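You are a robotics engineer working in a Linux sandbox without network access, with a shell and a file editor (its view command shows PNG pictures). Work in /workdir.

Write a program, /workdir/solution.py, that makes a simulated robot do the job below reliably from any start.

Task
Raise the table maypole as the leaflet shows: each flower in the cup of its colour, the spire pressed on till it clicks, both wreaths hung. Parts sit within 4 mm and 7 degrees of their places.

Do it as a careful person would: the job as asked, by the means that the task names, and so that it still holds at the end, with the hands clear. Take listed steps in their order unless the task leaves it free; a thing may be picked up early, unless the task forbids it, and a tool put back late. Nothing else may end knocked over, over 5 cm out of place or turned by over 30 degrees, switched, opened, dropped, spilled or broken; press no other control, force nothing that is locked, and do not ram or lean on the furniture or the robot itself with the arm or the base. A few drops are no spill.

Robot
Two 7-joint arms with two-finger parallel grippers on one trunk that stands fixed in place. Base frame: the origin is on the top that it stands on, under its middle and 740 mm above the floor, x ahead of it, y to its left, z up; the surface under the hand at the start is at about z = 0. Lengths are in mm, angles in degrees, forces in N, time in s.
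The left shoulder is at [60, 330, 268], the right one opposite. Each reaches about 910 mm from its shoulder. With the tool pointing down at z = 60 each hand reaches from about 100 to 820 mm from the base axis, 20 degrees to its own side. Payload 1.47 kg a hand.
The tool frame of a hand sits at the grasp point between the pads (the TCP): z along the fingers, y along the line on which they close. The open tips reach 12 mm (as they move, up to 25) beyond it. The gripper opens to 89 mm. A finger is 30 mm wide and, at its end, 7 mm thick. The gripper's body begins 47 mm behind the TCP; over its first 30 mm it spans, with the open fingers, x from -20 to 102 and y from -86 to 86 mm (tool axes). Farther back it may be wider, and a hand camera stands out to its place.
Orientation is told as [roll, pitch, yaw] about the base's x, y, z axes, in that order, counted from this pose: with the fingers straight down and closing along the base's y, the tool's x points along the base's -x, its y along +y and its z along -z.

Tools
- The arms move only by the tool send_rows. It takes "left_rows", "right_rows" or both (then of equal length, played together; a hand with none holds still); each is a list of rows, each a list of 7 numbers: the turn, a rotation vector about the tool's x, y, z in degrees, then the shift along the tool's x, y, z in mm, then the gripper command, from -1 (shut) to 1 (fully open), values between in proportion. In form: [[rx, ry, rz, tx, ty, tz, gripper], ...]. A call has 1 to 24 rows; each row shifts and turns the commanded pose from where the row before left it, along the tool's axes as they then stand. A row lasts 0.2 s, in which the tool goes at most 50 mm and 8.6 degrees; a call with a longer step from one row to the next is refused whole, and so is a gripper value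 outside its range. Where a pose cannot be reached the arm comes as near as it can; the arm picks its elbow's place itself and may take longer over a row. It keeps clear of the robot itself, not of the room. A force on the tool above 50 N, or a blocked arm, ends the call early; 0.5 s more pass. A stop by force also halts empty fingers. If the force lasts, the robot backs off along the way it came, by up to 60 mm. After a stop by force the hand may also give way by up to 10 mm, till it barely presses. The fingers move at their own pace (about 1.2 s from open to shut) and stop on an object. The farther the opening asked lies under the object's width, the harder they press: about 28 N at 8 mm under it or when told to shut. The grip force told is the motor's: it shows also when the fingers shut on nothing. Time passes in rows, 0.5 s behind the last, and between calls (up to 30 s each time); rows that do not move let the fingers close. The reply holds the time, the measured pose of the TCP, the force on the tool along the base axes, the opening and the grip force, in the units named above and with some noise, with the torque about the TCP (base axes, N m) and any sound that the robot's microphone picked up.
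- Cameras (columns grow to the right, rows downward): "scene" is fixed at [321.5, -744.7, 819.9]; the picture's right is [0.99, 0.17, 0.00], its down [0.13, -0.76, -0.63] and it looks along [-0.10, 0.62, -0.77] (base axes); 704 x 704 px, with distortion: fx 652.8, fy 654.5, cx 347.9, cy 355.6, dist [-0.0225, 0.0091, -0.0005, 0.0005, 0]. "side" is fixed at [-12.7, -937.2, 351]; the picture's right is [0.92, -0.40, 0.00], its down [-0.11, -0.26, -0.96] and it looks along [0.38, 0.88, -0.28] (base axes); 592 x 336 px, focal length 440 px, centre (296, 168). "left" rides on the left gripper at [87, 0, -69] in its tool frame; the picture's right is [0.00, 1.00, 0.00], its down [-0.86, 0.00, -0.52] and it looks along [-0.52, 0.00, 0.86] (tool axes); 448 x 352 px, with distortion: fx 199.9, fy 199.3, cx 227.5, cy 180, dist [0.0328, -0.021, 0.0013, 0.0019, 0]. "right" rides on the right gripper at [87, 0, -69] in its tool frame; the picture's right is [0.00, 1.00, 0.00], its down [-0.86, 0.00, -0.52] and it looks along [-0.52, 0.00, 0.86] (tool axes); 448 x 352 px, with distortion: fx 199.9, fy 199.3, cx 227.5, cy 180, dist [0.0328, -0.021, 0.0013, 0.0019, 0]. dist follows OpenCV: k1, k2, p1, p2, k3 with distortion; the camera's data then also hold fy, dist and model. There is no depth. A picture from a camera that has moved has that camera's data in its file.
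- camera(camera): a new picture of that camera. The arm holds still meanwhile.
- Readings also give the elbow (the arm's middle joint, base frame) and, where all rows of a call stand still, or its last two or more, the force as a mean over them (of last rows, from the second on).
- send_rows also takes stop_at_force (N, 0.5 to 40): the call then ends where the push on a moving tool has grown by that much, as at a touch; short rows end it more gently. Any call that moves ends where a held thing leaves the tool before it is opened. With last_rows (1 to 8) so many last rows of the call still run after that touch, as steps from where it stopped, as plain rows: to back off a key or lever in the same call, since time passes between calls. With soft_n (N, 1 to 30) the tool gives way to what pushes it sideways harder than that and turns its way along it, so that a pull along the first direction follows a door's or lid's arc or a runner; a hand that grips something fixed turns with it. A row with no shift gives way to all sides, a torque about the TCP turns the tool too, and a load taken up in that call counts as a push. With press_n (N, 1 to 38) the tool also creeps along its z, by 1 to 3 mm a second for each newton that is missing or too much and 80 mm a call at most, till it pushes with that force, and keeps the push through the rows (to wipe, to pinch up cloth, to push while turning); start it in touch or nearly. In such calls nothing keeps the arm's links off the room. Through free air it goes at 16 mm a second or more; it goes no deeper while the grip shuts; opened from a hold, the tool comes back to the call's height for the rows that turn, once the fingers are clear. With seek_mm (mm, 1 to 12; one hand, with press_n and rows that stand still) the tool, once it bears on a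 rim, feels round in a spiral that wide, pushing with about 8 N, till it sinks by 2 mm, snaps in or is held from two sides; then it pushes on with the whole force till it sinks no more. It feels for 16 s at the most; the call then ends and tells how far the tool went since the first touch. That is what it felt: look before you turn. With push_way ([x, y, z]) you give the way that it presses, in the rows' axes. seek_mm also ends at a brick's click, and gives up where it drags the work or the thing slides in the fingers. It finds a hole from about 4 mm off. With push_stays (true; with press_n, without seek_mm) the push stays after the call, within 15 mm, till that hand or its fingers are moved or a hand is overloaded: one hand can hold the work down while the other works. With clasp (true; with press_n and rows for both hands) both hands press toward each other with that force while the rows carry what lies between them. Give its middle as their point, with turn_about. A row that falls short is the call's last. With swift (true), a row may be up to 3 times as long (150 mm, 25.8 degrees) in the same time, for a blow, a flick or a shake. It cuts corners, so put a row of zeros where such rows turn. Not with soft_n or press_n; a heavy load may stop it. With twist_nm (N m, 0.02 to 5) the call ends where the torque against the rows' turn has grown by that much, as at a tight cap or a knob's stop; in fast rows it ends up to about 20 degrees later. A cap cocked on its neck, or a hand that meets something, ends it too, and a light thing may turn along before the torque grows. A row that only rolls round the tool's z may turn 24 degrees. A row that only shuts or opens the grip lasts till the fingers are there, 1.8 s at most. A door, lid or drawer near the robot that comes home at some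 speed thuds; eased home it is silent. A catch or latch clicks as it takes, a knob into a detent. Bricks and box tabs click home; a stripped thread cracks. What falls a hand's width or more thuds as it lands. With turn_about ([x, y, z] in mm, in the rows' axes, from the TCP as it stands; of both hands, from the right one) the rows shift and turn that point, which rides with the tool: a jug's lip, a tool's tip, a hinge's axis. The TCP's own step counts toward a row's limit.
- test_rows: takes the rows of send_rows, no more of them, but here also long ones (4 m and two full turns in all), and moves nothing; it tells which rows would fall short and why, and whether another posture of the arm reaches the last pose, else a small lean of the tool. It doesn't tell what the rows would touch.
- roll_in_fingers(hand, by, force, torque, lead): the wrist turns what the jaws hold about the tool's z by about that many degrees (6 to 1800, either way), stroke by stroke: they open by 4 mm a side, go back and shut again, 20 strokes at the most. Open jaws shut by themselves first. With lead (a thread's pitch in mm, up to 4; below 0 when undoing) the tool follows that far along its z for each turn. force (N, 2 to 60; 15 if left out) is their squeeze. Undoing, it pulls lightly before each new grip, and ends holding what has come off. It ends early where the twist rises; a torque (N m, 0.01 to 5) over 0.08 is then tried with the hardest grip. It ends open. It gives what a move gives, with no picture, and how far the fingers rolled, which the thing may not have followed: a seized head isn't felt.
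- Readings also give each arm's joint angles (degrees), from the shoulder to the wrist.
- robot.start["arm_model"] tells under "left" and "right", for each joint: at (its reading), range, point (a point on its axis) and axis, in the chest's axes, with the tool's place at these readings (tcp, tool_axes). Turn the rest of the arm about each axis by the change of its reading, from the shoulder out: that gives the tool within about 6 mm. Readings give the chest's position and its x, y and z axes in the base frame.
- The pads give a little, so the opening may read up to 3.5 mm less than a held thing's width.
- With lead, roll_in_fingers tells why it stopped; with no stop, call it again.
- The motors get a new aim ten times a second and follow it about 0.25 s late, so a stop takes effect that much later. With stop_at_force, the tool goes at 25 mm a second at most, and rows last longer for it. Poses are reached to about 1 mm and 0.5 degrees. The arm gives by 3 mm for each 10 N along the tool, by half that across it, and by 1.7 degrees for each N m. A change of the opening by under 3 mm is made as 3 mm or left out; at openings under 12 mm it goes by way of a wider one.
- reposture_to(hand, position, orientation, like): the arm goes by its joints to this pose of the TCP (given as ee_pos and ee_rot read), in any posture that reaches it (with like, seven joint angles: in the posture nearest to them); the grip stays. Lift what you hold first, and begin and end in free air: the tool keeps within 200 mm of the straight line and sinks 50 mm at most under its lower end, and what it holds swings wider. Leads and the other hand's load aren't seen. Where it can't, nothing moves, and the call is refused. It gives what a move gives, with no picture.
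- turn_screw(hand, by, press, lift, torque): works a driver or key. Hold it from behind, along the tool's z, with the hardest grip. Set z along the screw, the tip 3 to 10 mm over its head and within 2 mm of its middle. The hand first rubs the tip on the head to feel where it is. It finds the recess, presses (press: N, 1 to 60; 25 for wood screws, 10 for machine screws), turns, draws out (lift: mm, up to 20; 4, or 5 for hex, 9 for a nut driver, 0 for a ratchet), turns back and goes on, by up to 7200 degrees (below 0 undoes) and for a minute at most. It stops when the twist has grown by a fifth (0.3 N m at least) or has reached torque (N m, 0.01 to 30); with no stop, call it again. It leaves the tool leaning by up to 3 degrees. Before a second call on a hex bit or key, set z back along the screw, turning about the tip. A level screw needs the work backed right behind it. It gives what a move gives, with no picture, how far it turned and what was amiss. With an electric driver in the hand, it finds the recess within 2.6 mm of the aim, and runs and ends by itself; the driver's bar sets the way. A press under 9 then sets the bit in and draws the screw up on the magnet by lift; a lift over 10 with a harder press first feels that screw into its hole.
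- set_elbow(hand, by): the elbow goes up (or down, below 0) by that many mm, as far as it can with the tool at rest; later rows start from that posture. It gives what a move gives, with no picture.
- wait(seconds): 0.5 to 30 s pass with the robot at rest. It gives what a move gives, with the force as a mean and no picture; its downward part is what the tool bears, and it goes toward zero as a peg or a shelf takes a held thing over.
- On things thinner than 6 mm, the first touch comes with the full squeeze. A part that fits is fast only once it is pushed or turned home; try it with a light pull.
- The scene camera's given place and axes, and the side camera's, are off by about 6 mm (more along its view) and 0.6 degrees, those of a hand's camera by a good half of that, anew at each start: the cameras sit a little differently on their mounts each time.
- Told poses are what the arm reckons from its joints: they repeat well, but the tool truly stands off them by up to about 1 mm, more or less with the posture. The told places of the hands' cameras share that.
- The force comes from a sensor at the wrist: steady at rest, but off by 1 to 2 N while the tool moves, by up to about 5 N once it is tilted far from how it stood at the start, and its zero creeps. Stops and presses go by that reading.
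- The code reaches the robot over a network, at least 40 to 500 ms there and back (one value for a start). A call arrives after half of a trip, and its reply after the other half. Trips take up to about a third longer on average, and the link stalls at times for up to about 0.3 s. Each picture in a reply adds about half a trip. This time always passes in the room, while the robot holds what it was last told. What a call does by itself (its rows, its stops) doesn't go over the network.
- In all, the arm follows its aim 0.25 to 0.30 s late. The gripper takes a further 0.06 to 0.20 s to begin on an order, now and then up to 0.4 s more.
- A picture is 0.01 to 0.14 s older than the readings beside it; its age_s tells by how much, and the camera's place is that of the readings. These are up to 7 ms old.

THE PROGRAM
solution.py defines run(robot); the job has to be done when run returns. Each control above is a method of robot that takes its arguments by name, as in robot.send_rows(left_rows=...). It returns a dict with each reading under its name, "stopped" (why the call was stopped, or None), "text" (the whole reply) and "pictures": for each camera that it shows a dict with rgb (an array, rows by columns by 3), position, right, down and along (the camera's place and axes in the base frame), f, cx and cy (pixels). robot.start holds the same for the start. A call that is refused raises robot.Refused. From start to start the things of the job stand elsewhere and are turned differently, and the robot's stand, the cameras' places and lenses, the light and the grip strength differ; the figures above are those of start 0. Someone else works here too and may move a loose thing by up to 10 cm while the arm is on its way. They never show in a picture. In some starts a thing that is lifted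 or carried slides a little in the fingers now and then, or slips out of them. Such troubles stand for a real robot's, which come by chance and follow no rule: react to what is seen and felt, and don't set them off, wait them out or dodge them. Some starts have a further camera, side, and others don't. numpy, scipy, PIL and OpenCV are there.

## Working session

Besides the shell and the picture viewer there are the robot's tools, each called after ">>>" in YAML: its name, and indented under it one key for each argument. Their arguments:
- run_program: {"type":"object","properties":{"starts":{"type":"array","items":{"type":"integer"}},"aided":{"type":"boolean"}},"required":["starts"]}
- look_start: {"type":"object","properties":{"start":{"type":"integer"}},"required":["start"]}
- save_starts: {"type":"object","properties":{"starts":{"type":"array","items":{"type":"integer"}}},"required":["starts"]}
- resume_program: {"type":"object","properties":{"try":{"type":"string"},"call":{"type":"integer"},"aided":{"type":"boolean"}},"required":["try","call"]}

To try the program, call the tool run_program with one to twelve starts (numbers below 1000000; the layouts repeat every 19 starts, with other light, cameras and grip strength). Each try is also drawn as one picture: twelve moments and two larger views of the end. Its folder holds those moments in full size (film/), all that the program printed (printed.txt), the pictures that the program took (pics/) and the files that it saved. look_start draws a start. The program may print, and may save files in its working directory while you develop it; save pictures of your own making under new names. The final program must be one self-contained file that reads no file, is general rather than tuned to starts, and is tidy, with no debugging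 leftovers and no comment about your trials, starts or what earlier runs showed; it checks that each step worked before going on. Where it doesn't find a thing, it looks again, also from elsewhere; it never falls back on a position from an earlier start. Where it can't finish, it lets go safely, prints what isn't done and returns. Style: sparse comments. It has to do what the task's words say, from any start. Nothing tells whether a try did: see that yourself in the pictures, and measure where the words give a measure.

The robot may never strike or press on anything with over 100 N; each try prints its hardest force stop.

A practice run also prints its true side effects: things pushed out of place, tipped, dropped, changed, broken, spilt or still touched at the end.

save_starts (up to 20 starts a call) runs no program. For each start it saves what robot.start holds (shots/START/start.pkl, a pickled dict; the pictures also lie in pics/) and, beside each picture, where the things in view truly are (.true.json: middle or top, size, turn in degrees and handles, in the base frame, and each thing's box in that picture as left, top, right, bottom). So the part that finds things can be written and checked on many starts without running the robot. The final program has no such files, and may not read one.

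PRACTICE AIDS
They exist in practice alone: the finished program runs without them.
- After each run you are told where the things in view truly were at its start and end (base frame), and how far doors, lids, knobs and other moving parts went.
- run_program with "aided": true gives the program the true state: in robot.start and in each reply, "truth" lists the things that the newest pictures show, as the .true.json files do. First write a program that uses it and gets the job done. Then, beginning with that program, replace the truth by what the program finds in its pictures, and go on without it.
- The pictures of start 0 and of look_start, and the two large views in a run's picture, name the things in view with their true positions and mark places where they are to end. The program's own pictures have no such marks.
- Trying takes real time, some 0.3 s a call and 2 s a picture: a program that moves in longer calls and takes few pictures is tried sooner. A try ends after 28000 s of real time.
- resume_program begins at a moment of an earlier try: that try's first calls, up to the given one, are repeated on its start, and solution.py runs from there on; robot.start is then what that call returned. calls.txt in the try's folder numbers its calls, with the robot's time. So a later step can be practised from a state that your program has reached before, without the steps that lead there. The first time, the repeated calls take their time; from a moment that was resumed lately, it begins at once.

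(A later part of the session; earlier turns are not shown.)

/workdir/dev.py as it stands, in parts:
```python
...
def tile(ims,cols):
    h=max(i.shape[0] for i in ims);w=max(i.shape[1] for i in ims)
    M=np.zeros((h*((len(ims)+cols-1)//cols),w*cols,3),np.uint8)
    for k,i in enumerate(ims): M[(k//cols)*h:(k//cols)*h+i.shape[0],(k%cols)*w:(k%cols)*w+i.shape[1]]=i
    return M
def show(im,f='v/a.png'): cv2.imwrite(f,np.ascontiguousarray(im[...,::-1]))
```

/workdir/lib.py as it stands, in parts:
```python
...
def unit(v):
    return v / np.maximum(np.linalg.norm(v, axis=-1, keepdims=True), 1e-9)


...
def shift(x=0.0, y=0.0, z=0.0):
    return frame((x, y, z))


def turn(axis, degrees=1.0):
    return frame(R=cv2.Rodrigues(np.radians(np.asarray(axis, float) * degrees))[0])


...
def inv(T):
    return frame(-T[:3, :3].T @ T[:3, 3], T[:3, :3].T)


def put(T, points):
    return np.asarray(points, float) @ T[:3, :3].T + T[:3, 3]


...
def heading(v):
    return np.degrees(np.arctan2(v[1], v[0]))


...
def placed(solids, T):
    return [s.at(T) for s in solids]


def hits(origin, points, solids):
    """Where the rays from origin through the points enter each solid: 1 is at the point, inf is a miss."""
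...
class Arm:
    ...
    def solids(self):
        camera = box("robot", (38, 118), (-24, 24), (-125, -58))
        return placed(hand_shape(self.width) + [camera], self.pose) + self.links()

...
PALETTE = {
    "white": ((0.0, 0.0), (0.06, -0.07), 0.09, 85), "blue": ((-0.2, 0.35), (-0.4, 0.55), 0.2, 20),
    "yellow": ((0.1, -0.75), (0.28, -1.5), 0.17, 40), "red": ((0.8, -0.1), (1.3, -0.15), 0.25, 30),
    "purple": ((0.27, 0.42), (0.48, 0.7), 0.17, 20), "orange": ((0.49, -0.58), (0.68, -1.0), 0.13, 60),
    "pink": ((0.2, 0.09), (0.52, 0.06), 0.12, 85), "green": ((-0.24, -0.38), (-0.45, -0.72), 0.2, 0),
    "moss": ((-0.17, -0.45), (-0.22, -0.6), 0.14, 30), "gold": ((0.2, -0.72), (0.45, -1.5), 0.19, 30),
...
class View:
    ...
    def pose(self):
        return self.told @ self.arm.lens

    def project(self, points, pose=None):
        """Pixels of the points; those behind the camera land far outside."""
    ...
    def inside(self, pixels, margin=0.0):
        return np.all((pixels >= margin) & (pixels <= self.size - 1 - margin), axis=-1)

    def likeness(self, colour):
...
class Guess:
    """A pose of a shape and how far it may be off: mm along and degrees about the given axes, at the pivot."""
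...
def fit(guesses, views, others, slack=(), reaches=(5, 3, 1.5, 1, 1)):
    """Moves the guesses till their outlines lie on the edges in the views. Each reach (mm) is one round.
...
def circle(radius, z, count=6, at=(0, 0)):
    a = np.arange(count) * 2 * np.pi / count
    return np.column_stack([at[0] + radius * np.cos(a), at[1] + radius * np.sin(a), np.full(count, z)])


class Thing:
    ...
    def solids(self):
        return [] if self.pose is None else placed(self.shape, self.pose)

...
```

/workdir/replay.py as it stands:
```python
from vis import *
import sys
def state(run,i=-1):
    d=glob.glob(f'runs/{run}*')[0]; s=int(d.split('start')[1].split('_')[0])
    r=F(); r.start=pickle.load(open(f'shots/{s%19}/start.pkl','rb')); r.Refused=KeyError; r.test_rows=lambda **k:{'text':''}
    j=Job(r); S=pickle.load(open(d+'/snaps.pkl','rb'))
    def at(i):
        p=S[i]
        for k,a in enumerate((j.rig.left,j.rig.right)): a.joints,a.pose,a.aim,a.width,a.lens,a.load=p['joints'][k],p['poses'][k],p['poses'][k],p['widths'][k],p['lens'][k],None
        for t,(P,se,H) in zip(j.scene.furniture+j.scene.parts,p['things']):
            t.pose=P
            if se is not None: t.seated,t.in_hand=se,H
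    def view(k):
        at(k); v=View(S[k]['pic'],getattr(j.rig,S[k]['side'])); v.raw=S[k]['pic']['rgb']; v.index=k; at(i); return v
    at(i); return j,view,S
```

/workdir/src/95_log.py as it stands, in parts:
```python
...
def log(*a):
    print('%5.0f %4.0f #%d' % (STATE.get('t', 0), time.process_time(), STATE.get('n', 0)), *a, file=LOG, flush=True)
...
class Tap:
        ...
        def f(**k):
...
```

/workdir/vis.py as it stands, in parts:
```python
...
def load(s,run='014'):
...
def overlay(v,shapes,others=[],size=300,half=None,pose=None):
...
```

```bash
cd /workdir && export OMP_NUM_THREADS=1 && cat > t21.py <<'E'
from replay import *
for run,name in (('019_start3','red flower'),('019_start10','orange flower'),('019_start1_','spire')):
    try: S=pickle.load(open(f'runs/{run.rstrip("_")}/snaps.pkl','rb'))
    except Exception as e: print(e); continue
    last=None
    for k,p in enumerate(S):
        for t in p['truth']:
            if name in t['name'] and 'board' not in t['name']:
                s=(tuple(np.round(t['centre'])),t.get('tilt'),t.get('yaw'))
                if s!=last: print(run,k,t['name'],s)
                last=s
E
python t21.py; cat vis.py | head -60; grep -n "spire" runs/019_start1/log.txt | cut -c1-200 | head; grep -n -A6 "find spire True" runs/019_start1/log.txt | sed -n 8,30p | cut -c1-220
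```

```text
019_start1_ 0 maypole spire ((np.float64(254.0), np.float64(272.0), np.float64(19.0)), 87, -160.0)
019_start1_ 166 maypole spire ((np.float64(255.0), np.float64(272.0), np.float64(19.0)), 87, -160.0)
019_start1_ 198 maypole spire ((np.float64(254.0), np.float64(272.0), np.float64(19.0)), 87, -160.0)
019_start1_ 212 maypole spire ((np.float64(255.0), np.float64(272.0), np.float64(19.0)), 87, -160.0)
import subprocess,pickle,time,importlib.util,os
import glob
open('lib.py','w').write(''.join(open(p).read() for p in sorted(glob.glob('src/[1-8]*.py'))))
from lib import *
from dev import tile,show
np.set_printoptions(precision=2,suppress=True,linewidth=170)
class F: pass
def load(s,run='014'):
    r=F(); r.start=pickle.load(open(f'shots/{s%19}/start.pkl','rb')); g=Rig(r)
    P=pickle.load(open(f'runs/{run}_start{s}/data.pkl','rb'))['pics']; V=[]
    for p in P:
        for a,j,T in zip((g.left,g.right),p['joints'],p['poses']): a.joints,a.pose=j,T
        v=View(p['pic'],getattr(g,p['side'])); v.name=p['name']; v.raw=p['pic']['rgb']; V.append(v)
    T={}
    for p in P:
        for t in p['truth']:
            n=t['name']
            if n=='wooden wreath':
                if any(k.startswith(n) and abs(T[k]['centre'][1]-t['centre'][1])<20 for k in T): continue
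                n+=str(sum(k.startswith(n) for k in T))
            T[n]=t
    return g,V,T
def overlay(v,shapes,others=[],size=300,half=None,pose=None):
    allp=np.concatenate([s.edges[:,0] for s in shapes[0]]); px=v.project(allp,pose); c=(px.min(0)+px.max(0))/2; h=half or min(220,max(np.ptp(px,axis=0).max()/2*1.15+4,12))
    k=size/(2*h); M=np.array([[k,0,size/2-k*c[0]],[0,k,size/2-k*c[1]]]); im=cv2.warpAffine(v.raw,M,(size,size),flags=cv2.INTER_CUBIC)
    for i,sh in enumerate(shapes):
        p,n,col,cr=v.outline(sh,sum(shapes[:i]+shapes[i+1:],others))
        if not len(p): continue
        q=v.project(p,pose); gap,cl=v.find_edges(q,n,col,cr,2.5)
        for a,g_,c_ in zip(q,gap,cl):
            a=a@M[:,:2].T+M[:,2]
            cv2.circle(im,(int(a[0]*8),int(a[1]*8)),9,(0,255,255) if c_>0.2 and abs(g_)<1.2 else (255,0,0) if c_>0.2 else (255,0,255),-1,cv2.LINE_AA,3)
    return im
def calibrate(g,V,T,show_=False):
    ft=T['maypole foot']; foot=shift(*ft['centre'][:2])@turn(Z,ft['yaw']); out=[]
    for a in (g.left,g.right):
        vs=[v for v in V if v.arm is a and v.name=='foot']
        G=Guess(foot_shape(),foot,(5,5,0.01,0.01,0.01,3))
        a.lens=a.lens@fit([G],vs,[],[(vs,np.array([3,3,3,.3,.3,.3]))],(6,4,2,1,1))[0]
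        if show_: print(a.side,G.pose[:3,3]-foot[:3,3],round(heading(G.pose[:3,0])-ft['yaw'],2),round(G.match,2),a.lens[:3,3],turn_of(a.lens))
        out.append(G.pose)
    return out
9:   88   13 #72 find spire True [16, 17, 18, 19] 0.60 0.74 spire@[254. 271.  18.] err[ 0.3 -0.7 -1.1] tilt 87.5/87 yaw 91/-160.0
182:  749   90 #521 find spire True [102, 103, 104] 0.63 0.80 spire@[254. 272.  18.] err[-0.5 -0.4 -0.9] tilt 86.5/87 yaw 103/-160.0
187:  772   92 #533 TROUBLE in grasp the fingers met something on the way to the spire
200:  810   96 #561 find spire True [110, 111, 112] 0.67 0.83 spire@[254. 271.  18.] err[-0.1 -0.5 -0.8] tilt 86.9/87 yaw 92/-160.0
203:  815   98 #563 took False spire 88.7 [ -22.7  -22.9   -4.3  124.1   -1.9   78.6 -136. ]
204:  826   99 #572 find spire True [113, 114, 115] 0.70 0.88 spire@[255. 271.  18.] err[ 1.2 -1.  -0.8] tilt 86.5/87 yaw -54/-160.0
207:  836  101 #575 took False spire 88.7 [ -18.5  -23.2   -8.   124.3   -3.1   78.8 -135.1]
208:  847  102 #584 find spire True [116, 117, 118] 0.67 0.84 spire@[253. 271.  18.] err[-0.6 -0.5 -1.1] tilt 86.6/87 yaw 100/-160.0
213:  873  106 #598 TROUBLE in grasp the fingers met something on the way to the spire
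226:  909  110 #625 find spire True [124, 125, 126] 0.65 0.81 spire@[254. 272.  18.] err[-0.  -0.3 -1.2] tilt 86.8/87 yaw 96/-160.0
--
182:  749   90 #521 find spire True [102, 103, 104] 0.63 0.80 spire@[254. 272.  18.] err[-0.5 -0.4 -0.9] tilt 86.5/87 yaw 103/-160.0
183-  749   91 #522 grip left None
184-  754   91 #525    reposture left
185-  754   92 #527 grip left (115, 14.7, np.float64(21.7), array([ 251.5,  270.8,   36.5,    0.2,   -0.5, -159.6]), array([ 1.6,  0. , 18.4]))
186-  770   92 #532    creep True [-0.5  0.1 11.9]
187-  772   92 #533 TROUBLE in grasp the fingers met something on the way to the spire
188-  780   92 #536    reposture left
--
200:  810   96 #561 find spire True [110, 111, 112] 0.67 0.83 spire@[254. 271.  18.] err[-0.1 -0.5 -0.8] tilt 86.9/87 yaw 92/-160.0
201-  810   97 #561 grip left None
202-  815   98 #563 grip left None
203-  815   98 #563 took False spire 88.7 [ -22.7  -22.9   -4.3  124.1   -1.9   78.6 -136. ]
204:  826   99 #572 find spire True [113, 114, 115] 0.70 0.88 spire@[255. 271.  18.] err[ 1.2 -1.  -0.8] tilt 86.5/87 yaw -54/-160.0
205-  826  100 #572 grip right None
206-  836  101 #575 grip right None
207-  836  101 #575 took False spire 88.7 [ -18.5  -23.2   -8.   124.3   -3.1   78.8 -135.1]
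208:  847  102 #584 find spire True [116, 117, 118] 0.67 0.84 spire@[253. 271.  18.] err[-0.6 -0.5 -1.1] tilt 86.6/87 yaw 100/-160.0
209-  847  104 #587 grip left None
210-  855  105 #590    reposture left
211-  855  106 #592 grip left (116, 14.7, np.float64(21.7), array([ 251.4,  270.7,   36.3,    0.1,   -0.4, -159.7]), array([ 1.6,  0. , 18.4]))
212-  872  106 #597    creep True [ 0.5  0.6 11.7]
213-  873  106 #598 TROUBLE in grasp the fingers met something on the way to the spire
```

```bash
cd /workdir && export OMP_NUM_THREADS=1 && cat > t21.py <<'E'
from replay import *
def st(d,i=-1):
    return state(d+'/../'+d,i)
import replay
for run,name in (('019_start3','red'),('019_start10','orange')):
    S=pickle.load(open(f'runs/{run}/snaps.pkl','rb'))
    last=None
    for k,p in enumerate(S):
        for t in p['truth']:
            if name in t['name'] and 'board' not in t['name']:
                s=([int(v) for v in t['centre']],t.get('tilt'),t.get('yaw'))
                if s!=last: print(run,k,t['name'],s)
                last=s
E
sed -i "s#d=glob.glob(f'runs/{run}\*')\[0\]#d=(glob.glob(f'runs/{run}') or glob.glob(f'runs/{run}*'))[0]#" replay.py; python t21.py
cat > t22.py <<'E'
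from replay import *
ims=[]
j,view,S=state('019_start1',105)
for k in (102,103,104,105):
    v=view(k); ims.append(overlay(v,[j.scene.spire.solids(),j.scene.flower_board.solids()],size=400,half=110) if 0 else cv2.resize(v.raw,(448,352)))
j,view,S=state('019_start3',43)
for k in (41,42,43,44): ims.append(view(k).raw)
j,view,S=state('019_start10',43)
for k in (4,9,24,29): ims.append(view(k).raw)
show(tile(ims,4))
E
python t22.py
```

```text
019_start3 0 red wooden flower ([59, 91, 23], 0, -158.0)
019_start3 43 red wooden flower ([138, 67, 27], 172, -60.0)
019_start3 44 red wooden flower ([130, 69, 23], 180, -60.0)
019_start10 0 orange wooden flower ([491, 335, 23], 0, 144.0)
```

View /workdir/v/a.png

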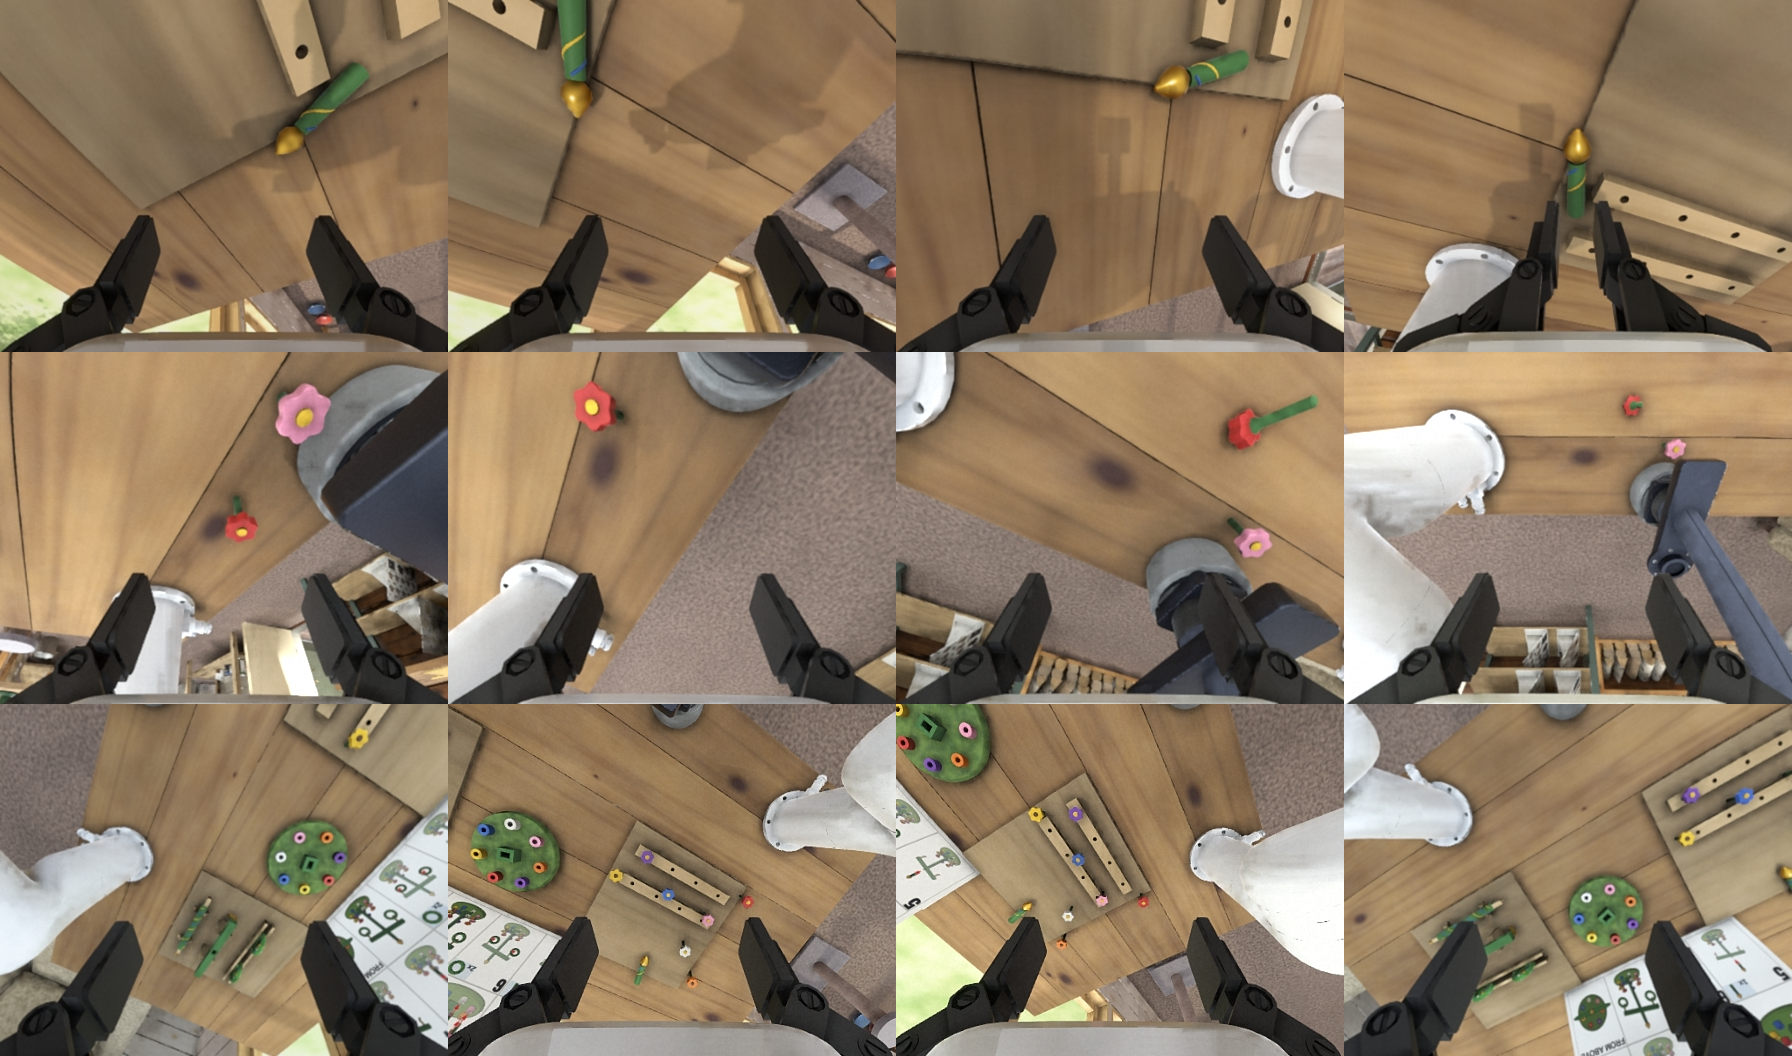

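```bash
cd /workdir && export OMP_NUM_THREADS=1 && cat > t22.py <<'E'
from replay import *
ims=[]
j,view,S=state('019_start1',105); sc=j.scene
print([ (t['name'],t.get('centre') or t.get('top'),t.get('yaw'),t.get('size')) for t in S[104]['truth'] if 'board' in t['name'] or 'spire' in t['name']])
B=sc.flower_board; print(B.pose[:3,3],heading(B.pose[:3,0]))
vs=[view(k) for k in (102,103,104,105)]
for v in vs: ims.append(overlay(v,[sc.spire.solids(),B.solids()[1:]],size=400,half=90))
g=Guess(B.looks,B.pose,(3,3,0.01,0.01,0.01,1)); fit([g],vs,sc.solids(B),reaches=(4,2,1,1)); print(g.pose[:3,3],heading(g.pose[:3,0]),g.match,g.total)
for v in vs: ims.append(overlay(v,[sc.spire.solids(),placed(B.looks,g.pose)],size=400,half=90))
print(put(inv(g.pose),put(sc.spire.pose,[(0,0,0),(0,0,30),(0,0,56),(0,0,82)])))
j,view,S=state('019_start10',43); sc=j.scene; f=sc.flowers[5]; P=shift(491,335,0)@turn(Z,144)
for k in range(40):
    v=view(k); p=v.project(put(P,[(0,0,41)]))[0]
    if v.inside(p,10):
        x,y=np.round(p).astype(int); pat=v.rgb[y-2:y+3,x-2:x+3].reshape(-1,3); l=np.log(pat+8); print(k,p,np.median(pat,0),np.median(l[:,::2]-l[:,1:2],0),v.likeness('orange')[y-3:y+4,x-3:x+4].mean().round(2),v.likeness('red')[y-3:y+4,x-3:x+4].mean().round(2))
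        if len(ims)<12: ims.append(overlay(v,[placed(f.shape,P)],size=400,half=25))
show(tile(ims,4))
E
python t22.py
```

```text
[('maypole spire', [254.0, 272.0, 19.0], -160.0, [22.0, 22.0, 82.0]), ('flower board', [290.0, 135.0, 12.0], -90.0, [290.0, 320.0, 23.0]), ('pole board', [290.0, -465.0, 27.0], -90.0, [290.0, 320.0, 54.0])]
[290.19 134.13  -0.  ] -90.13969157477909
[289.95 135.72  -0.  ] -89.93116768415113 0.7402088772845953 761
[[-121.64  -74.6    15.53]
 [-132.07  -46.53   17.38]
 [-141.11  -22.21   18.99]
 [-150.14    2.12   20.59]]
5 [101.47  80.1 ] [167.6  105.1   63.99] [ 0.4  -0.46] 0.36 0.0
6 [202.43 131.03] [178.39 114.32  69.31] [ 0.42 -0.46] 0.34 0.0
7 [286.57 184.48] [222.02 145.8   86.08] [ 0.4  -0.49] 0.51 0.0
8 [206.47 206.36] [215.56 148.02  95.21] [ 0.35 -0.42] 0.22 0.0
9 [244.8  277.72] [209.64 140.16  84.38] [ 0.4  -0.47] 0.45 0.0
10 [382.54 281.81] [180.16 106.2   52.16] [ 0.44 -0.58] 0.62 0.0
13 [426.82 247.34] [151.03  81.02  39.9 ] [ 0.55 -0.59] 0.6 0.0
14 [331.3  271.11] [38.84 37.69 35.93] [ 0.01 -0.05] 0.0 0.0
20 [106.45  94.52] [171.84 116.53  70.01] [ 0.39 -0.43] 0.22 0.0
21 [209.48 143.02] [188.5  121.47  73.07] [ 0.41 -0.46] 0.31 0.0
22 [293.5 184.8] [198.76 129.84  80.7 ] [ 0.42 -0.47] 0.52 0.0
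23 [138.68 176.18] [212.6  142.61  88.69] [ 0.39 -0.42] 0.27 0.0
24 [166.08 239.75] [198.39 128.26  73.26] [ 0.44 -0.5 ] 0.59 0.0
30 [97.84 22.92] [185.19 121.    77.36] [ 0.39 -0.49] 0.35 0.0
31 [190.32 174.91] [215.63 151.32 101.27] [ 0.36 -0.38] 0.12 0.0
32 [224.78 161.48] [219.29 153.26  98.55] [ 0.34 -0.42] 0.19 0.0
33 [ 72.98 166.9 ] [196.76 119.47  71.89] [ 0.45 -0.46] 0.57 0.0
34 [ 97.72 213.29] [209.06 132.86  74.68] [ 0.45 -0.54] 0.87 0.0
```

View /workdir/v/a.png

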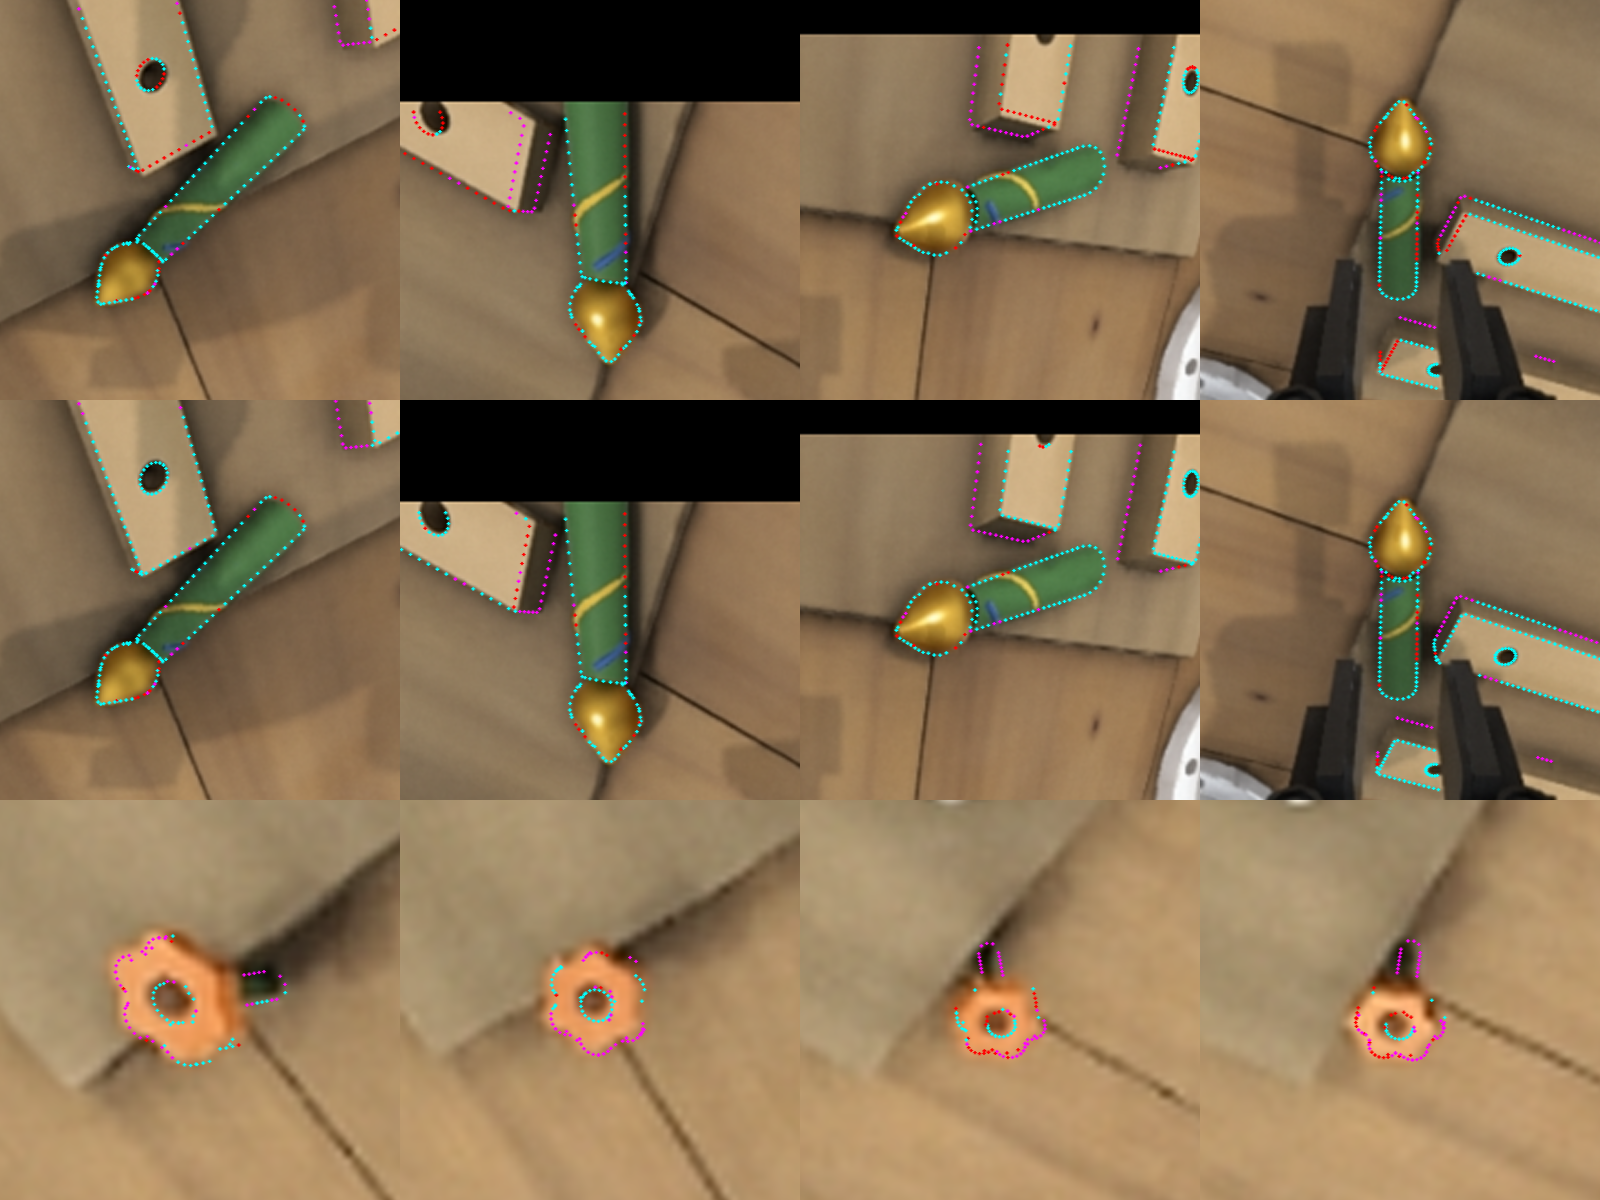

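```bash
cd /workdir && export OMP_NUM_THREADS=1 && cat > t23.py <<'E'
from replay import *
im=np.full((900,1200,3),255,np.uint8)
def px(c): return int(300+c[0]*550),int(330-c[1]*330)
col=dict(white=(150,150,150),blue=(0,0,255),yellow=(210,200,0),red=(255,0,0),purple=(150,0,200),orange=(255,128,0),pink=(255,120,200))
low={}
for s in (0,1,2,3,4,5,6,8,9,10):
    j,view,S=state(f'019_start{s}',19)
    for k in range(0,min(len(S),90)):
        if k>45 and k%3: continue
        v=view(k)
        P=np.array([(250,0,0),(150,120,0),(150,-120,0),(200,420,0)],float); p=v.project(P)
        for q in p[v.inside(p,3)]:
            c=v.rgb[int(q[1]),int(q[0])]; l=np.log(c+8); cv2.circle(im,px(l[::2]-l[1]),1,(0,0,0),-1)
        for t in S[k]['truth']:
            if 'wooden flower' in t['name'] and t.get('tilt',0)<5:
                n=t['name'].split()[0]; P=circle(8,t['centre'][2]+22,8,t['centre'][:2]); p=v.project(P)
                if not v.inside(p,3).all() or (hits(v.pose[:3,3],P,v.blockers).min(1)<1).any(): continue
                c=np.median(cv2.remap(v.rgb,p[None].astype(np.float32),None,cv2.INTER_LINEAR)[0],0); l=np.log(c+8)
                if c.max()<50: continue
                cv2.circle(im,px(l[::2]-l[1]),2,col[n],-1)
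                low.setdefault((n,s,S[k]['side']),[]).append(cv2.remap(v.likeness(n),p[None].astype(np.float32),None,cv2.INTER_LINEAR).mean())
for n,(a,b,w,_) in PALETTE.items():
    if n in col or n=='wood':
        a,b=np.array(a),np.array(b); d=unit(b-a); t0=np.arctan2(d[1],d[0])
        pts=[b+w*np.array([np.cos(t0+t),np.sin(t0+t)]) for t in np.linspace(-1.57,1.57,12)]+[a+w*np.array([np.cos(t0+t),np.sin(t0+t)]) for t in np.linspace(1.57,4.71,12)]
        cv2.polylines(im,[np.array([px(p) for p in pts])],True,col.get(n,(90,60,0)),1)
for n in col: print(n,[(k[1],k[2][0],round(float(np.median(v)),2)) for k,v in low.items() if k[0]==n and np.median(v)<0.75])
show(im)
E
python t23.py
```

```text
white [(0, 'r', 0.53), (1, 'r', 0.6), (2, 'r', 0.5), (3, 'r', 0.48), (5, 'r', 0.5), (8, 'r', 0.61), (9, 'r', 0.47), (10, 'r', 0.72)]
blue [(0, 'r', 0.75), (2, 'r', 0.45), (3, 'r', 0.55), (5, 'r', 0.62), (8, 'r', 0.46), (9, 'r', 0.19)]
yellow [(2, 'r', 0.4), (4, 'r', 0.53), (5, 'r', 0.68), (6, 'r', 0.65), (9, 'r', 0.41)]
red [(2, 'r', 0.41), (4, 'r', 0.75), (8, 'r', 0.7), (9, 'r', 0.23)]
purple [(0, 'r', 0.62), (2, 'r', 0.58), (3, 'r', 0.4), (6, 'r', 0.33), (9, 'r', 0.31), (10, 'r', 0.66)]
orange [(1, 'r', 0.59), (2, 'r', 0.41), (4, 'r', 0.6), (6, 'r', 0.34), (8, 'r', 0.65), (9, 'r', 0.46), (10, 'l', 0.25)]
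pink [(0, 'r', 0.74), (2, 'r', 0.37), (4, 'r', 0.48), (6, 'r', 0.37), (8, 'r', 0.6), (9, 'r', 0.73)]
```

View /workdir/v/a.png

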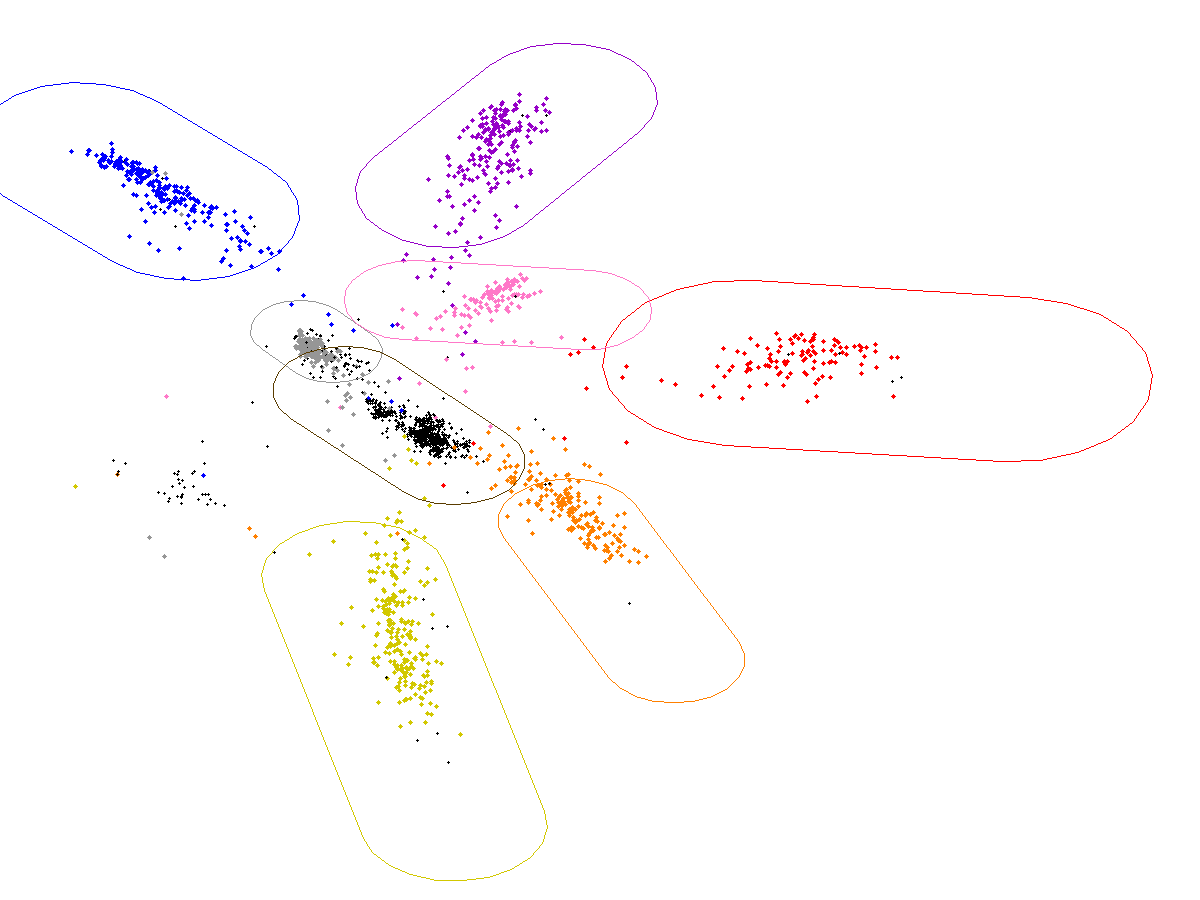

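```bash
cd /workdir && awk '/find mast True/{f=1} f' runs/019_start2/log.txt | grep -v "flower@\|creep\|reposture" | cut -c7-200 | head -95
```

```text
  75 #385 find mast True [79, 80, 81] 0.51 0.78 mast@[ 231. -425.   25.] err[-0.4  1.6 -0.1] tilt 89.7/90 yaw 3/179.0
  76 #396 grip right (39, 16.0, np.float64(30.0), array([ 230.6, -426.3,   45.6,   34.7,   -0.4,   89.3]), array([ 5. , -0. , 21.8]))
  76 #405 took True mast 16.0 [-64.9 -20.3  12.9 160.8  26.1  70.4  21.3]
  78 #416   regain [-0.8  0.5  0.2] 1.082161792955551
  79 #416   refit [85, 83, 84] 0.74/673 foot@[ 289. -124.   21.] err[-0.8  0.4 -1. ] tilt 0.0/0 yaw -67/-68.0 [1.3 0. ]
  79 #416   refit [85, 83, 84] 0.68/335 mast@[ 292. -123.  159.] err[-1.1  0.8 -1.2] tilt 0.5/0 yaw -69/110.0 [0.7 0.3]
  79 #416   miss True [ 1.4  3.1 35.8] [ 0.3 -0.4 -1.6]
  79 #424   push True [ 298.9 -142.6  123.7   48.9   26.   -62.3] [ 0.2  0.1 -1. ] [-1.   0.4  0.5]
  79 #426   refit [87, 86] 0.74/408 foot@[ 289. -123.   21.] err[-1.1  0.5 -0.9] tilt 0.0/0 yaw -67/-68.0 [0.3 0.1]
  79 #426   refit [87, 86] 0.71/202 mast@[ 288. -123.  122.] err[-1.7  1.9 -2.2] tilt 0.8/0 yaw -68/111.0 [2.5 0.8]
  79 #426   miss True [-1.1 -1.8 -1.2] [-0.8  0.3 -0.4]
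  80 #431   refit [88, 89] 0.69/490 foot@[ 289. -123.   21.] err[-1.1  0.6 -0.9] tilt 0.0/0 yaw -67/-68.0 [0. 0.]
  80 #431   refit [88, 89] 0.55/237 mast@[ 289. -124.  123.] err[-0.9  1.  -1.1] tilt 0.3/0 yaw -68/111.0 [0.3 0.6]
  80 #431 DONE mast [ 0.2  0.  -0.1] [ 0.   0.3 -0.2]
  82 #443 find crossbar True [90, 91, 92] 0.64 0.87 crossbar@[ 300. -425.   45.] err[-0.3  0.4 -0.4] tilt 0.8/0 yaw 89/-91.0
  83 #451 grip right (56, 17.5, np.float64(31.5), array([ 300.9, -376.7,   81.2,    0.2,    0.8,  -90.9]), array([-48. ,  -2.7,  26.1]))
  83 #459 took True crossbar 17.9 [ -34.3  -43.3   24.5  165.9   20.1   57.4 -116.4]
  86 #469   regain [ 0.6 -0.4 -0.1] 1.7310922488261127
  87 #469   refit [96, 94, 95] 0.69/549 foot@[ 289. -125.   21.] err[-0.7 -1.2 -0.8] tilt 0.0/0 yaw -68/-68.0 [0.3 0. ]
  87 #469   refit [96, 94, 95] 0.64/295 mast@[ 290. -126.  123.] err[-0.5 -0.7 -1.1] tilt 0.1/0 yaw -67/111.0 [0.9 0.3]
  87 #469   refit [96, 94, 95] 0.60/623 crossbar@[ 289. -125.  226.] err[-0.2 -1.   0. ] tilt 2.1/1 yaw -68/112.0 [0.4 0.1]
  87 #469   miss True [-0.7 -0.  39.1] [-1.8  1.2 -0.6]
  87 #474   push True [ 306.9 -169.6  223.2   -0.1   -1.9  113.2] [ 1.2 -0.  -0.6] [-0.9  0.2  1. ]
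  87 #476   refit [98, 97] 0.73/380 foot@[ 289. -125.   21.] err[-0.6 -1.4 -0.8] tilt 0.0/0 yaw -68/-68.0 [0.1 0. ]
  87 #476   refit [98, 97] 0.63/164 mast@[ 290. -126.  123.] err[-0.1 -0.9 -0.8] tilt 0.3/0 yaw -67/111.0 [0.4 0.2]
  87 #476   refit [98, 97] 0.65/383 crossbar@[ 291. -126.  186.] err[ 0.2 -0.6 -0.6] tilt 1.1/1 yaw -67/113.0 [0.5 1. ]
  87 #476   miss True [ 0.1  0.8 -0.8] [ 1.3  0.  -0.1]
  87 #477   straighten [-1.   0.2  0. ]
  88 #482   refit [99, 100] 0.74/373 foot@[ 289. -125.   21.] err[-0.6 -1.2 -0.8] tilt 0.0/0 yaw -68/-68.0 [0.1 0. ]
  88 #482   refit [99, 100] 0.67/172 mast@[ 290. -126.  123.] err[-0.3 -0.6 -0.8] tilt 0.3/0 yaw -67/112.0 [0.4 0.3]
  88 #482   refit [99, 100] 0.69/538 crossbar@[ 289. -125.  187.] err[-0.7 -0.1  0.1] tilt 0.7/0 yaw -67/113.0 [1.5 0.6]
  88 #482 DONE crossbar [-0.8 -0.5 -0.1] [-0.4 -0.2 -0.1]
  89 #494 find spire True [101, 102, 103] 0.68 0.86 spire@[350. 325.  15.] err[ 0.8  1.  -0.1] tilt 79.2/79 yaw 17/138.0
  90 #500 grip left (87, 14.7, np.float64(28.7), array([336.5, 336.8,  35.9,   3.4,   3.9, 138.4]), array([19.2,  0. , 19.4]))
  91 #511 took True spire 15.4 [-10.6 -21.6  12.4 162.3   2.2  42.8 -42.4]
  92 #521   regain [-0.6 -0.   0.4] 0.3088780924365051
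  93 #521   refit [107, 105, 106] 0.63/493 foot@[ 290. -125.   21.] err[-0.5 -1.4 -0.6] tilt 0.0/0 yaw -67/-68.0 [0.4 0. ]
  93 #521   refit [107, 105, 106] 0.38/246 mast@[ 290. -125.  123.] err[ 0.3  0.1 -0.8] tilt 0.4/0 yaw -67/112.0 [1.1 0.3]
  93 #521   refit [107, 105, 106] 0.77/564 crossbar@[ 290. -126.  187.] err[-0.2 -0.8 -0.2] tilt 0.2/0 yaw -67/113.0 [0.7 0.7]
  93 #521   refit [107, 105, 106] 0.70/193 spire@[ 293. -125.  281.] err[-0.3 -1.2  0.2] tilt 0.4/0 yaw -106/59.0 [0.3 0.2]
  93 #521   miss True [ 0.8  2.2 27.5] [-0.4 -0.7  0.3]
  93 #526   push True [ 304.  -105.7  241.6  -60.9   41.5   56.2] [-0.2 -0.8  0.9] [ 0.6 -0.6  1.5]
  94 #528   refit [109, 108] 0.68/252 foot@[ 290. -125.   21.] err[-0.  -0.6 -0.6] tilt 0.0/0 yaw -67/-68.0 [0.2 0. ]
  94 #528   refit [109, 108] 0.21/112 mast@[ 290. -125.  123.] err[-0.2 -0.1 -0.6] tilt 0.3/0 yaw -67/112.0 [0.2 2.4]
  94 #528   refit [109, 108] 0.65/265 crossbar@[ 290. -126.  186.] err[-0.2 -1.  -0.7] tilt 0.3/0 yaw -67/113.0 [1.1 0.3]
  94 #528   refit [109, 108] 0.63/129 spire@[ 291. -127.  255.] err[ 0.5 -0.7 -0.5] tilt 0.1/0 yaw -107/58.0 [0.7 0.4]
  94 #528   miss False [1.3 0.3 0.6] [-0.2 -0.4  0.3]
  94 #529    press 9 {'rows': 5} [ 303.9 -106.6  242.1] [ 0.8 -0.5  7.1]
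  94 #530    press 14 {'rows': 5} [ 304.9 -107.   241.9] [ 0.9 -0.5 12.6]
  94 #531    press 1.5 {} [ 303.9 -106.2  242.7] [ 0.8 -0.7  7. ]
  95 #536   refit [110, 111] 0.64/322 foot@[ 290. -125.   21.] err[-0.4 -1.3 -0.5] tilt 0.0/0 yaw -68/-68.0 [0.2 0. ]
  95 #536   refit [110, 111] 0.26/129 mast@[ 289. -126.  123.] err[-0.8 -0.6 -0.5] tilt 0.3/0 yaw -67/112.0 [0.4 1.4]
  95 #536   refit [110, 111] 0.77/396 crossbar@[ 289. -126.  186.] err[-0.7 -0.7 -1.1] tilt 0.7/0 yaw -67/113.0 [1.6 0.3]
  95 #536   refit [110, 111] 0.65/143 spire@[ 290. -126.  254.] err[ 0.  -1.1 -0.9] tilt 0.1/0 yaw -67/58.0 [1.2 0.4]
  95 #536 DONE spire [0.6 0.9 0.2] [-0.4 -0.   0. ]
  96 #547   refit [112, 113, 114] 0.71/516 foot@[ 290. -124.   22.] err[-0.4  0.  -0.4] tilt 0.0/0 yaw -67/-68.0 [0.1 0. ]
  96 #547   refit [112, 113, 114] 0.31/162 mast@[ 289. -124.  124.] err[-0.5  1.  -0.4] tilt 0.1/0 yaw -66/112.0 [0.5 0.3]
  96 #547   refit [112, 113, 114] 0.60/671 crossbar@[ 289. -124.  186.] err[-0.9  0.6 -0.9] tilt 1.1/0 yaw -67/113.0 [1.4 1.3]
  96 #547   refit [112, 113, 114] 0.69/193 spire@[ 290. -124.  254.] err[-0.1  0.7 -1.3] tilt 0.6/0 yaw -66/58.0 [0.6 0.7]
  97 #555    heard snap
  97 #555    press 15 {'rows': 5} [ 292.2 -122.8  317.7] [-0.6  0.4 11.3]
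  97 #556    press 1.5 {} [ 291.3 -124.   318.3] [-0.8  0.3  6.9]
  97 #567 find wreath True [115, 116, 117] 0.57 0.79 wreath@[ 391. -371.   38.] err[0.  1.2 1.5] tilt 90.4/90 yaw 89/-91.0
  99 #573 grip right (0, 11.5, np.float64(25.5), array([ 391.5, -344.8,   65.5,    0. ,    0.4,  -90.7]), array([-26.,   0.,  27.]))
  99 #582 took True wreath 12.2 [ -8.6 -17.2   6.1 153.8   3.1  43.3 -94.3]
 102 #592   regain [-0.9  0.4  0.4] 1.3527185992943005
 103 #592   refit [121, 119, 120] 0.65/737 foot@[ 289. -125.   22.] err[-0.7 -0.5 -0.3] tilt 0.0/0 yaw -68/-68.0 [0.2 0. ]
 103 #592   refit [121, 119, 120] 0.39/135 mast@[ 289. -125.  124.] err[-0.7 -0.4 -0.4] tilt 0.7/0 yaw -68/112.0 [0.2 0.4]
 103 #592   refit [121, 119, 120] 0.61/179 crossbar@[ 288. -126.  186.] err[-1.9 -1.  -0.7] tilt 0.8/0 yaw -69/113.0 [1.3 0.2]
 103 #592   refit [121, 119, 120] 0.00/0 spire@[ 289. -127.  254.] err[-1.1 -2.   1.1] tilt 0.7/0 yaw -68/58.0 [0. 0.]
 103 #592   refit [121, 119, 120] 0.71/138 wreath@[225. -65. 157.] err[-0.2  0.6  0.1] tilt 88.8/90 yaw 113/-68.0 [0.5 1.1]
 103 #592   miss True [  0.7 -36.7  10.3] [1.2 0.5 2.3]
 103 #597   push True [245.5 -17.2 159.4 -25.4  -8.8 -69.1] [-1.2 -0.1  0.7] [-0.3  0.2  0.3]
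 103 #599   refit [123, 122] 0.70/566 foot@[ 289. -125.   22.] err[-0.6 -0.5 -0.4] tilt 0.0/0 yaw -68/-68.0 [0.1 0. ]
 103 #599   refit [123, 122] 0.41/64 mast@[ 294. -123.  124.] err[-0.   0.1  0.5] tilt 2.9/3 yaw -72/112.0 [0.2 0.5]
 103 #599   refit [123, 122] 0.76/33 crossbar@[ 298. -122.  187.] err[1.  0.3 1.1] tilt 4.4/3 yaw -70/106.0 [0.3 3.4]
 103 #599   refit [123, 122] 0.00/0 spire@[ 300. -121.  254.] err[-0.9 -0.5  0.9] tilt 2.9/3 yaw -72/59.0 [0. 0.]
 103 #599   refit [123, 122] 0.73/95 wreath@[258. -52. 148.] err[0.2 0.5 0.5] tilt 88.1/90 yaw 111/-70.0 [0.7 1.9]
 103 #599   miss True [ -0.1 -11.6   2.6] [1.9 0.1 2.2]
 106 #609   regain [-0.  -0.5 -0. ] 4.308198402903478
 107 #609   refit [126, 124, 125] 0.70/794 foot@[ 290. -125.   22.] err[-0.4 -0.6 -0.4] tilt 0.0/0 yaw -68/-68.0 [0.1 0. ]
 107 #609   refit [126, 124, 125] 0.56/196 mast@[ 294. -123.  123.] err[-0.1 -0.4 -0.6] tilt 2.8/3 yaw -75/112.0 [0.1 0.4]
 107 #609   refit [126, 124, 125] 0.62/263 crossbar@[ 297. -122.  187.] err[-0.   0.2  0.8] tilt 2.3/3 yaw -73/107.0 [1.8 2. ]
 107 #609   refit [126, 124, 125] 0.00/0 spire@[ 300. -121.  254.] err[-1.  -1.5  0.8] tilt 2.8/3 yaw -75/59.0 [0. 0.]
 107 #609   refit [126, 124, 125] 0.72/186 wreath@[235. -60. 158.] err[-0.2 -1.   0.6] tilt 90.9/88 yaw 109/-71.0 [0.4 2.8]
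 107 #609   miss True [  2.5 -40.2  11.5] [-0.8 -3.4  1.9]
 107 #616   push True [261.8 -10.9 161.  -22.6  -5.8 -73.1] [ 0.7  0.5 -0.2] [-3.5  0.1  1.7]
 107 #618   refit [128, 127] 0.70/574 foot@[ 291. -120.   21.] err[-0.7 -0.8 -0.5] tilt 0.0/0 yaw -72/-72.0 [0.3 0.1]
 107 #618   refit [128, 127] 0.57/131 mast@[ 298. -118.  123.] err[-0.6 -1.   0.2] tilt 4.7/5 yaw -81/106.0 [0.4 1. ]
 107 #618   refit [128, 127] 0.54/85 crossbar@[ 305. -114.  187.] err[0.8 2.4 0.9] tilt 4.6/5 yaw -81/100.0 [0.1 1.9]
 107 #618   refit [128, 127] 0.00/0 spire@[ 309. -115.  253.] err[-1.2 -1.1  0.2] tilt 4.7/5 yaw -81/52.0 [0. 0.]
 107 #618   refit [128, 127] 0.55/53 wreath@[273. -45. 146.] err[0.  0.2 0.2] tilt 89.2/89 yaw 107/-73.0 [0.6 1.7]
 107 #618   miss True [  7.  -18.8   0.2] [0.8 1.2 8.2]
 110 #628   regain [-0.1  0.5 -0.3] 1.38014903132627
 111 #628   refit [131, 129, 130] 0.72/798 foot@[ 291. -120.   22.] err[-0.9 -0.6 -0.4] tilt 0.0/0 yaw -73/-73.0 [0.2 0. ]
```

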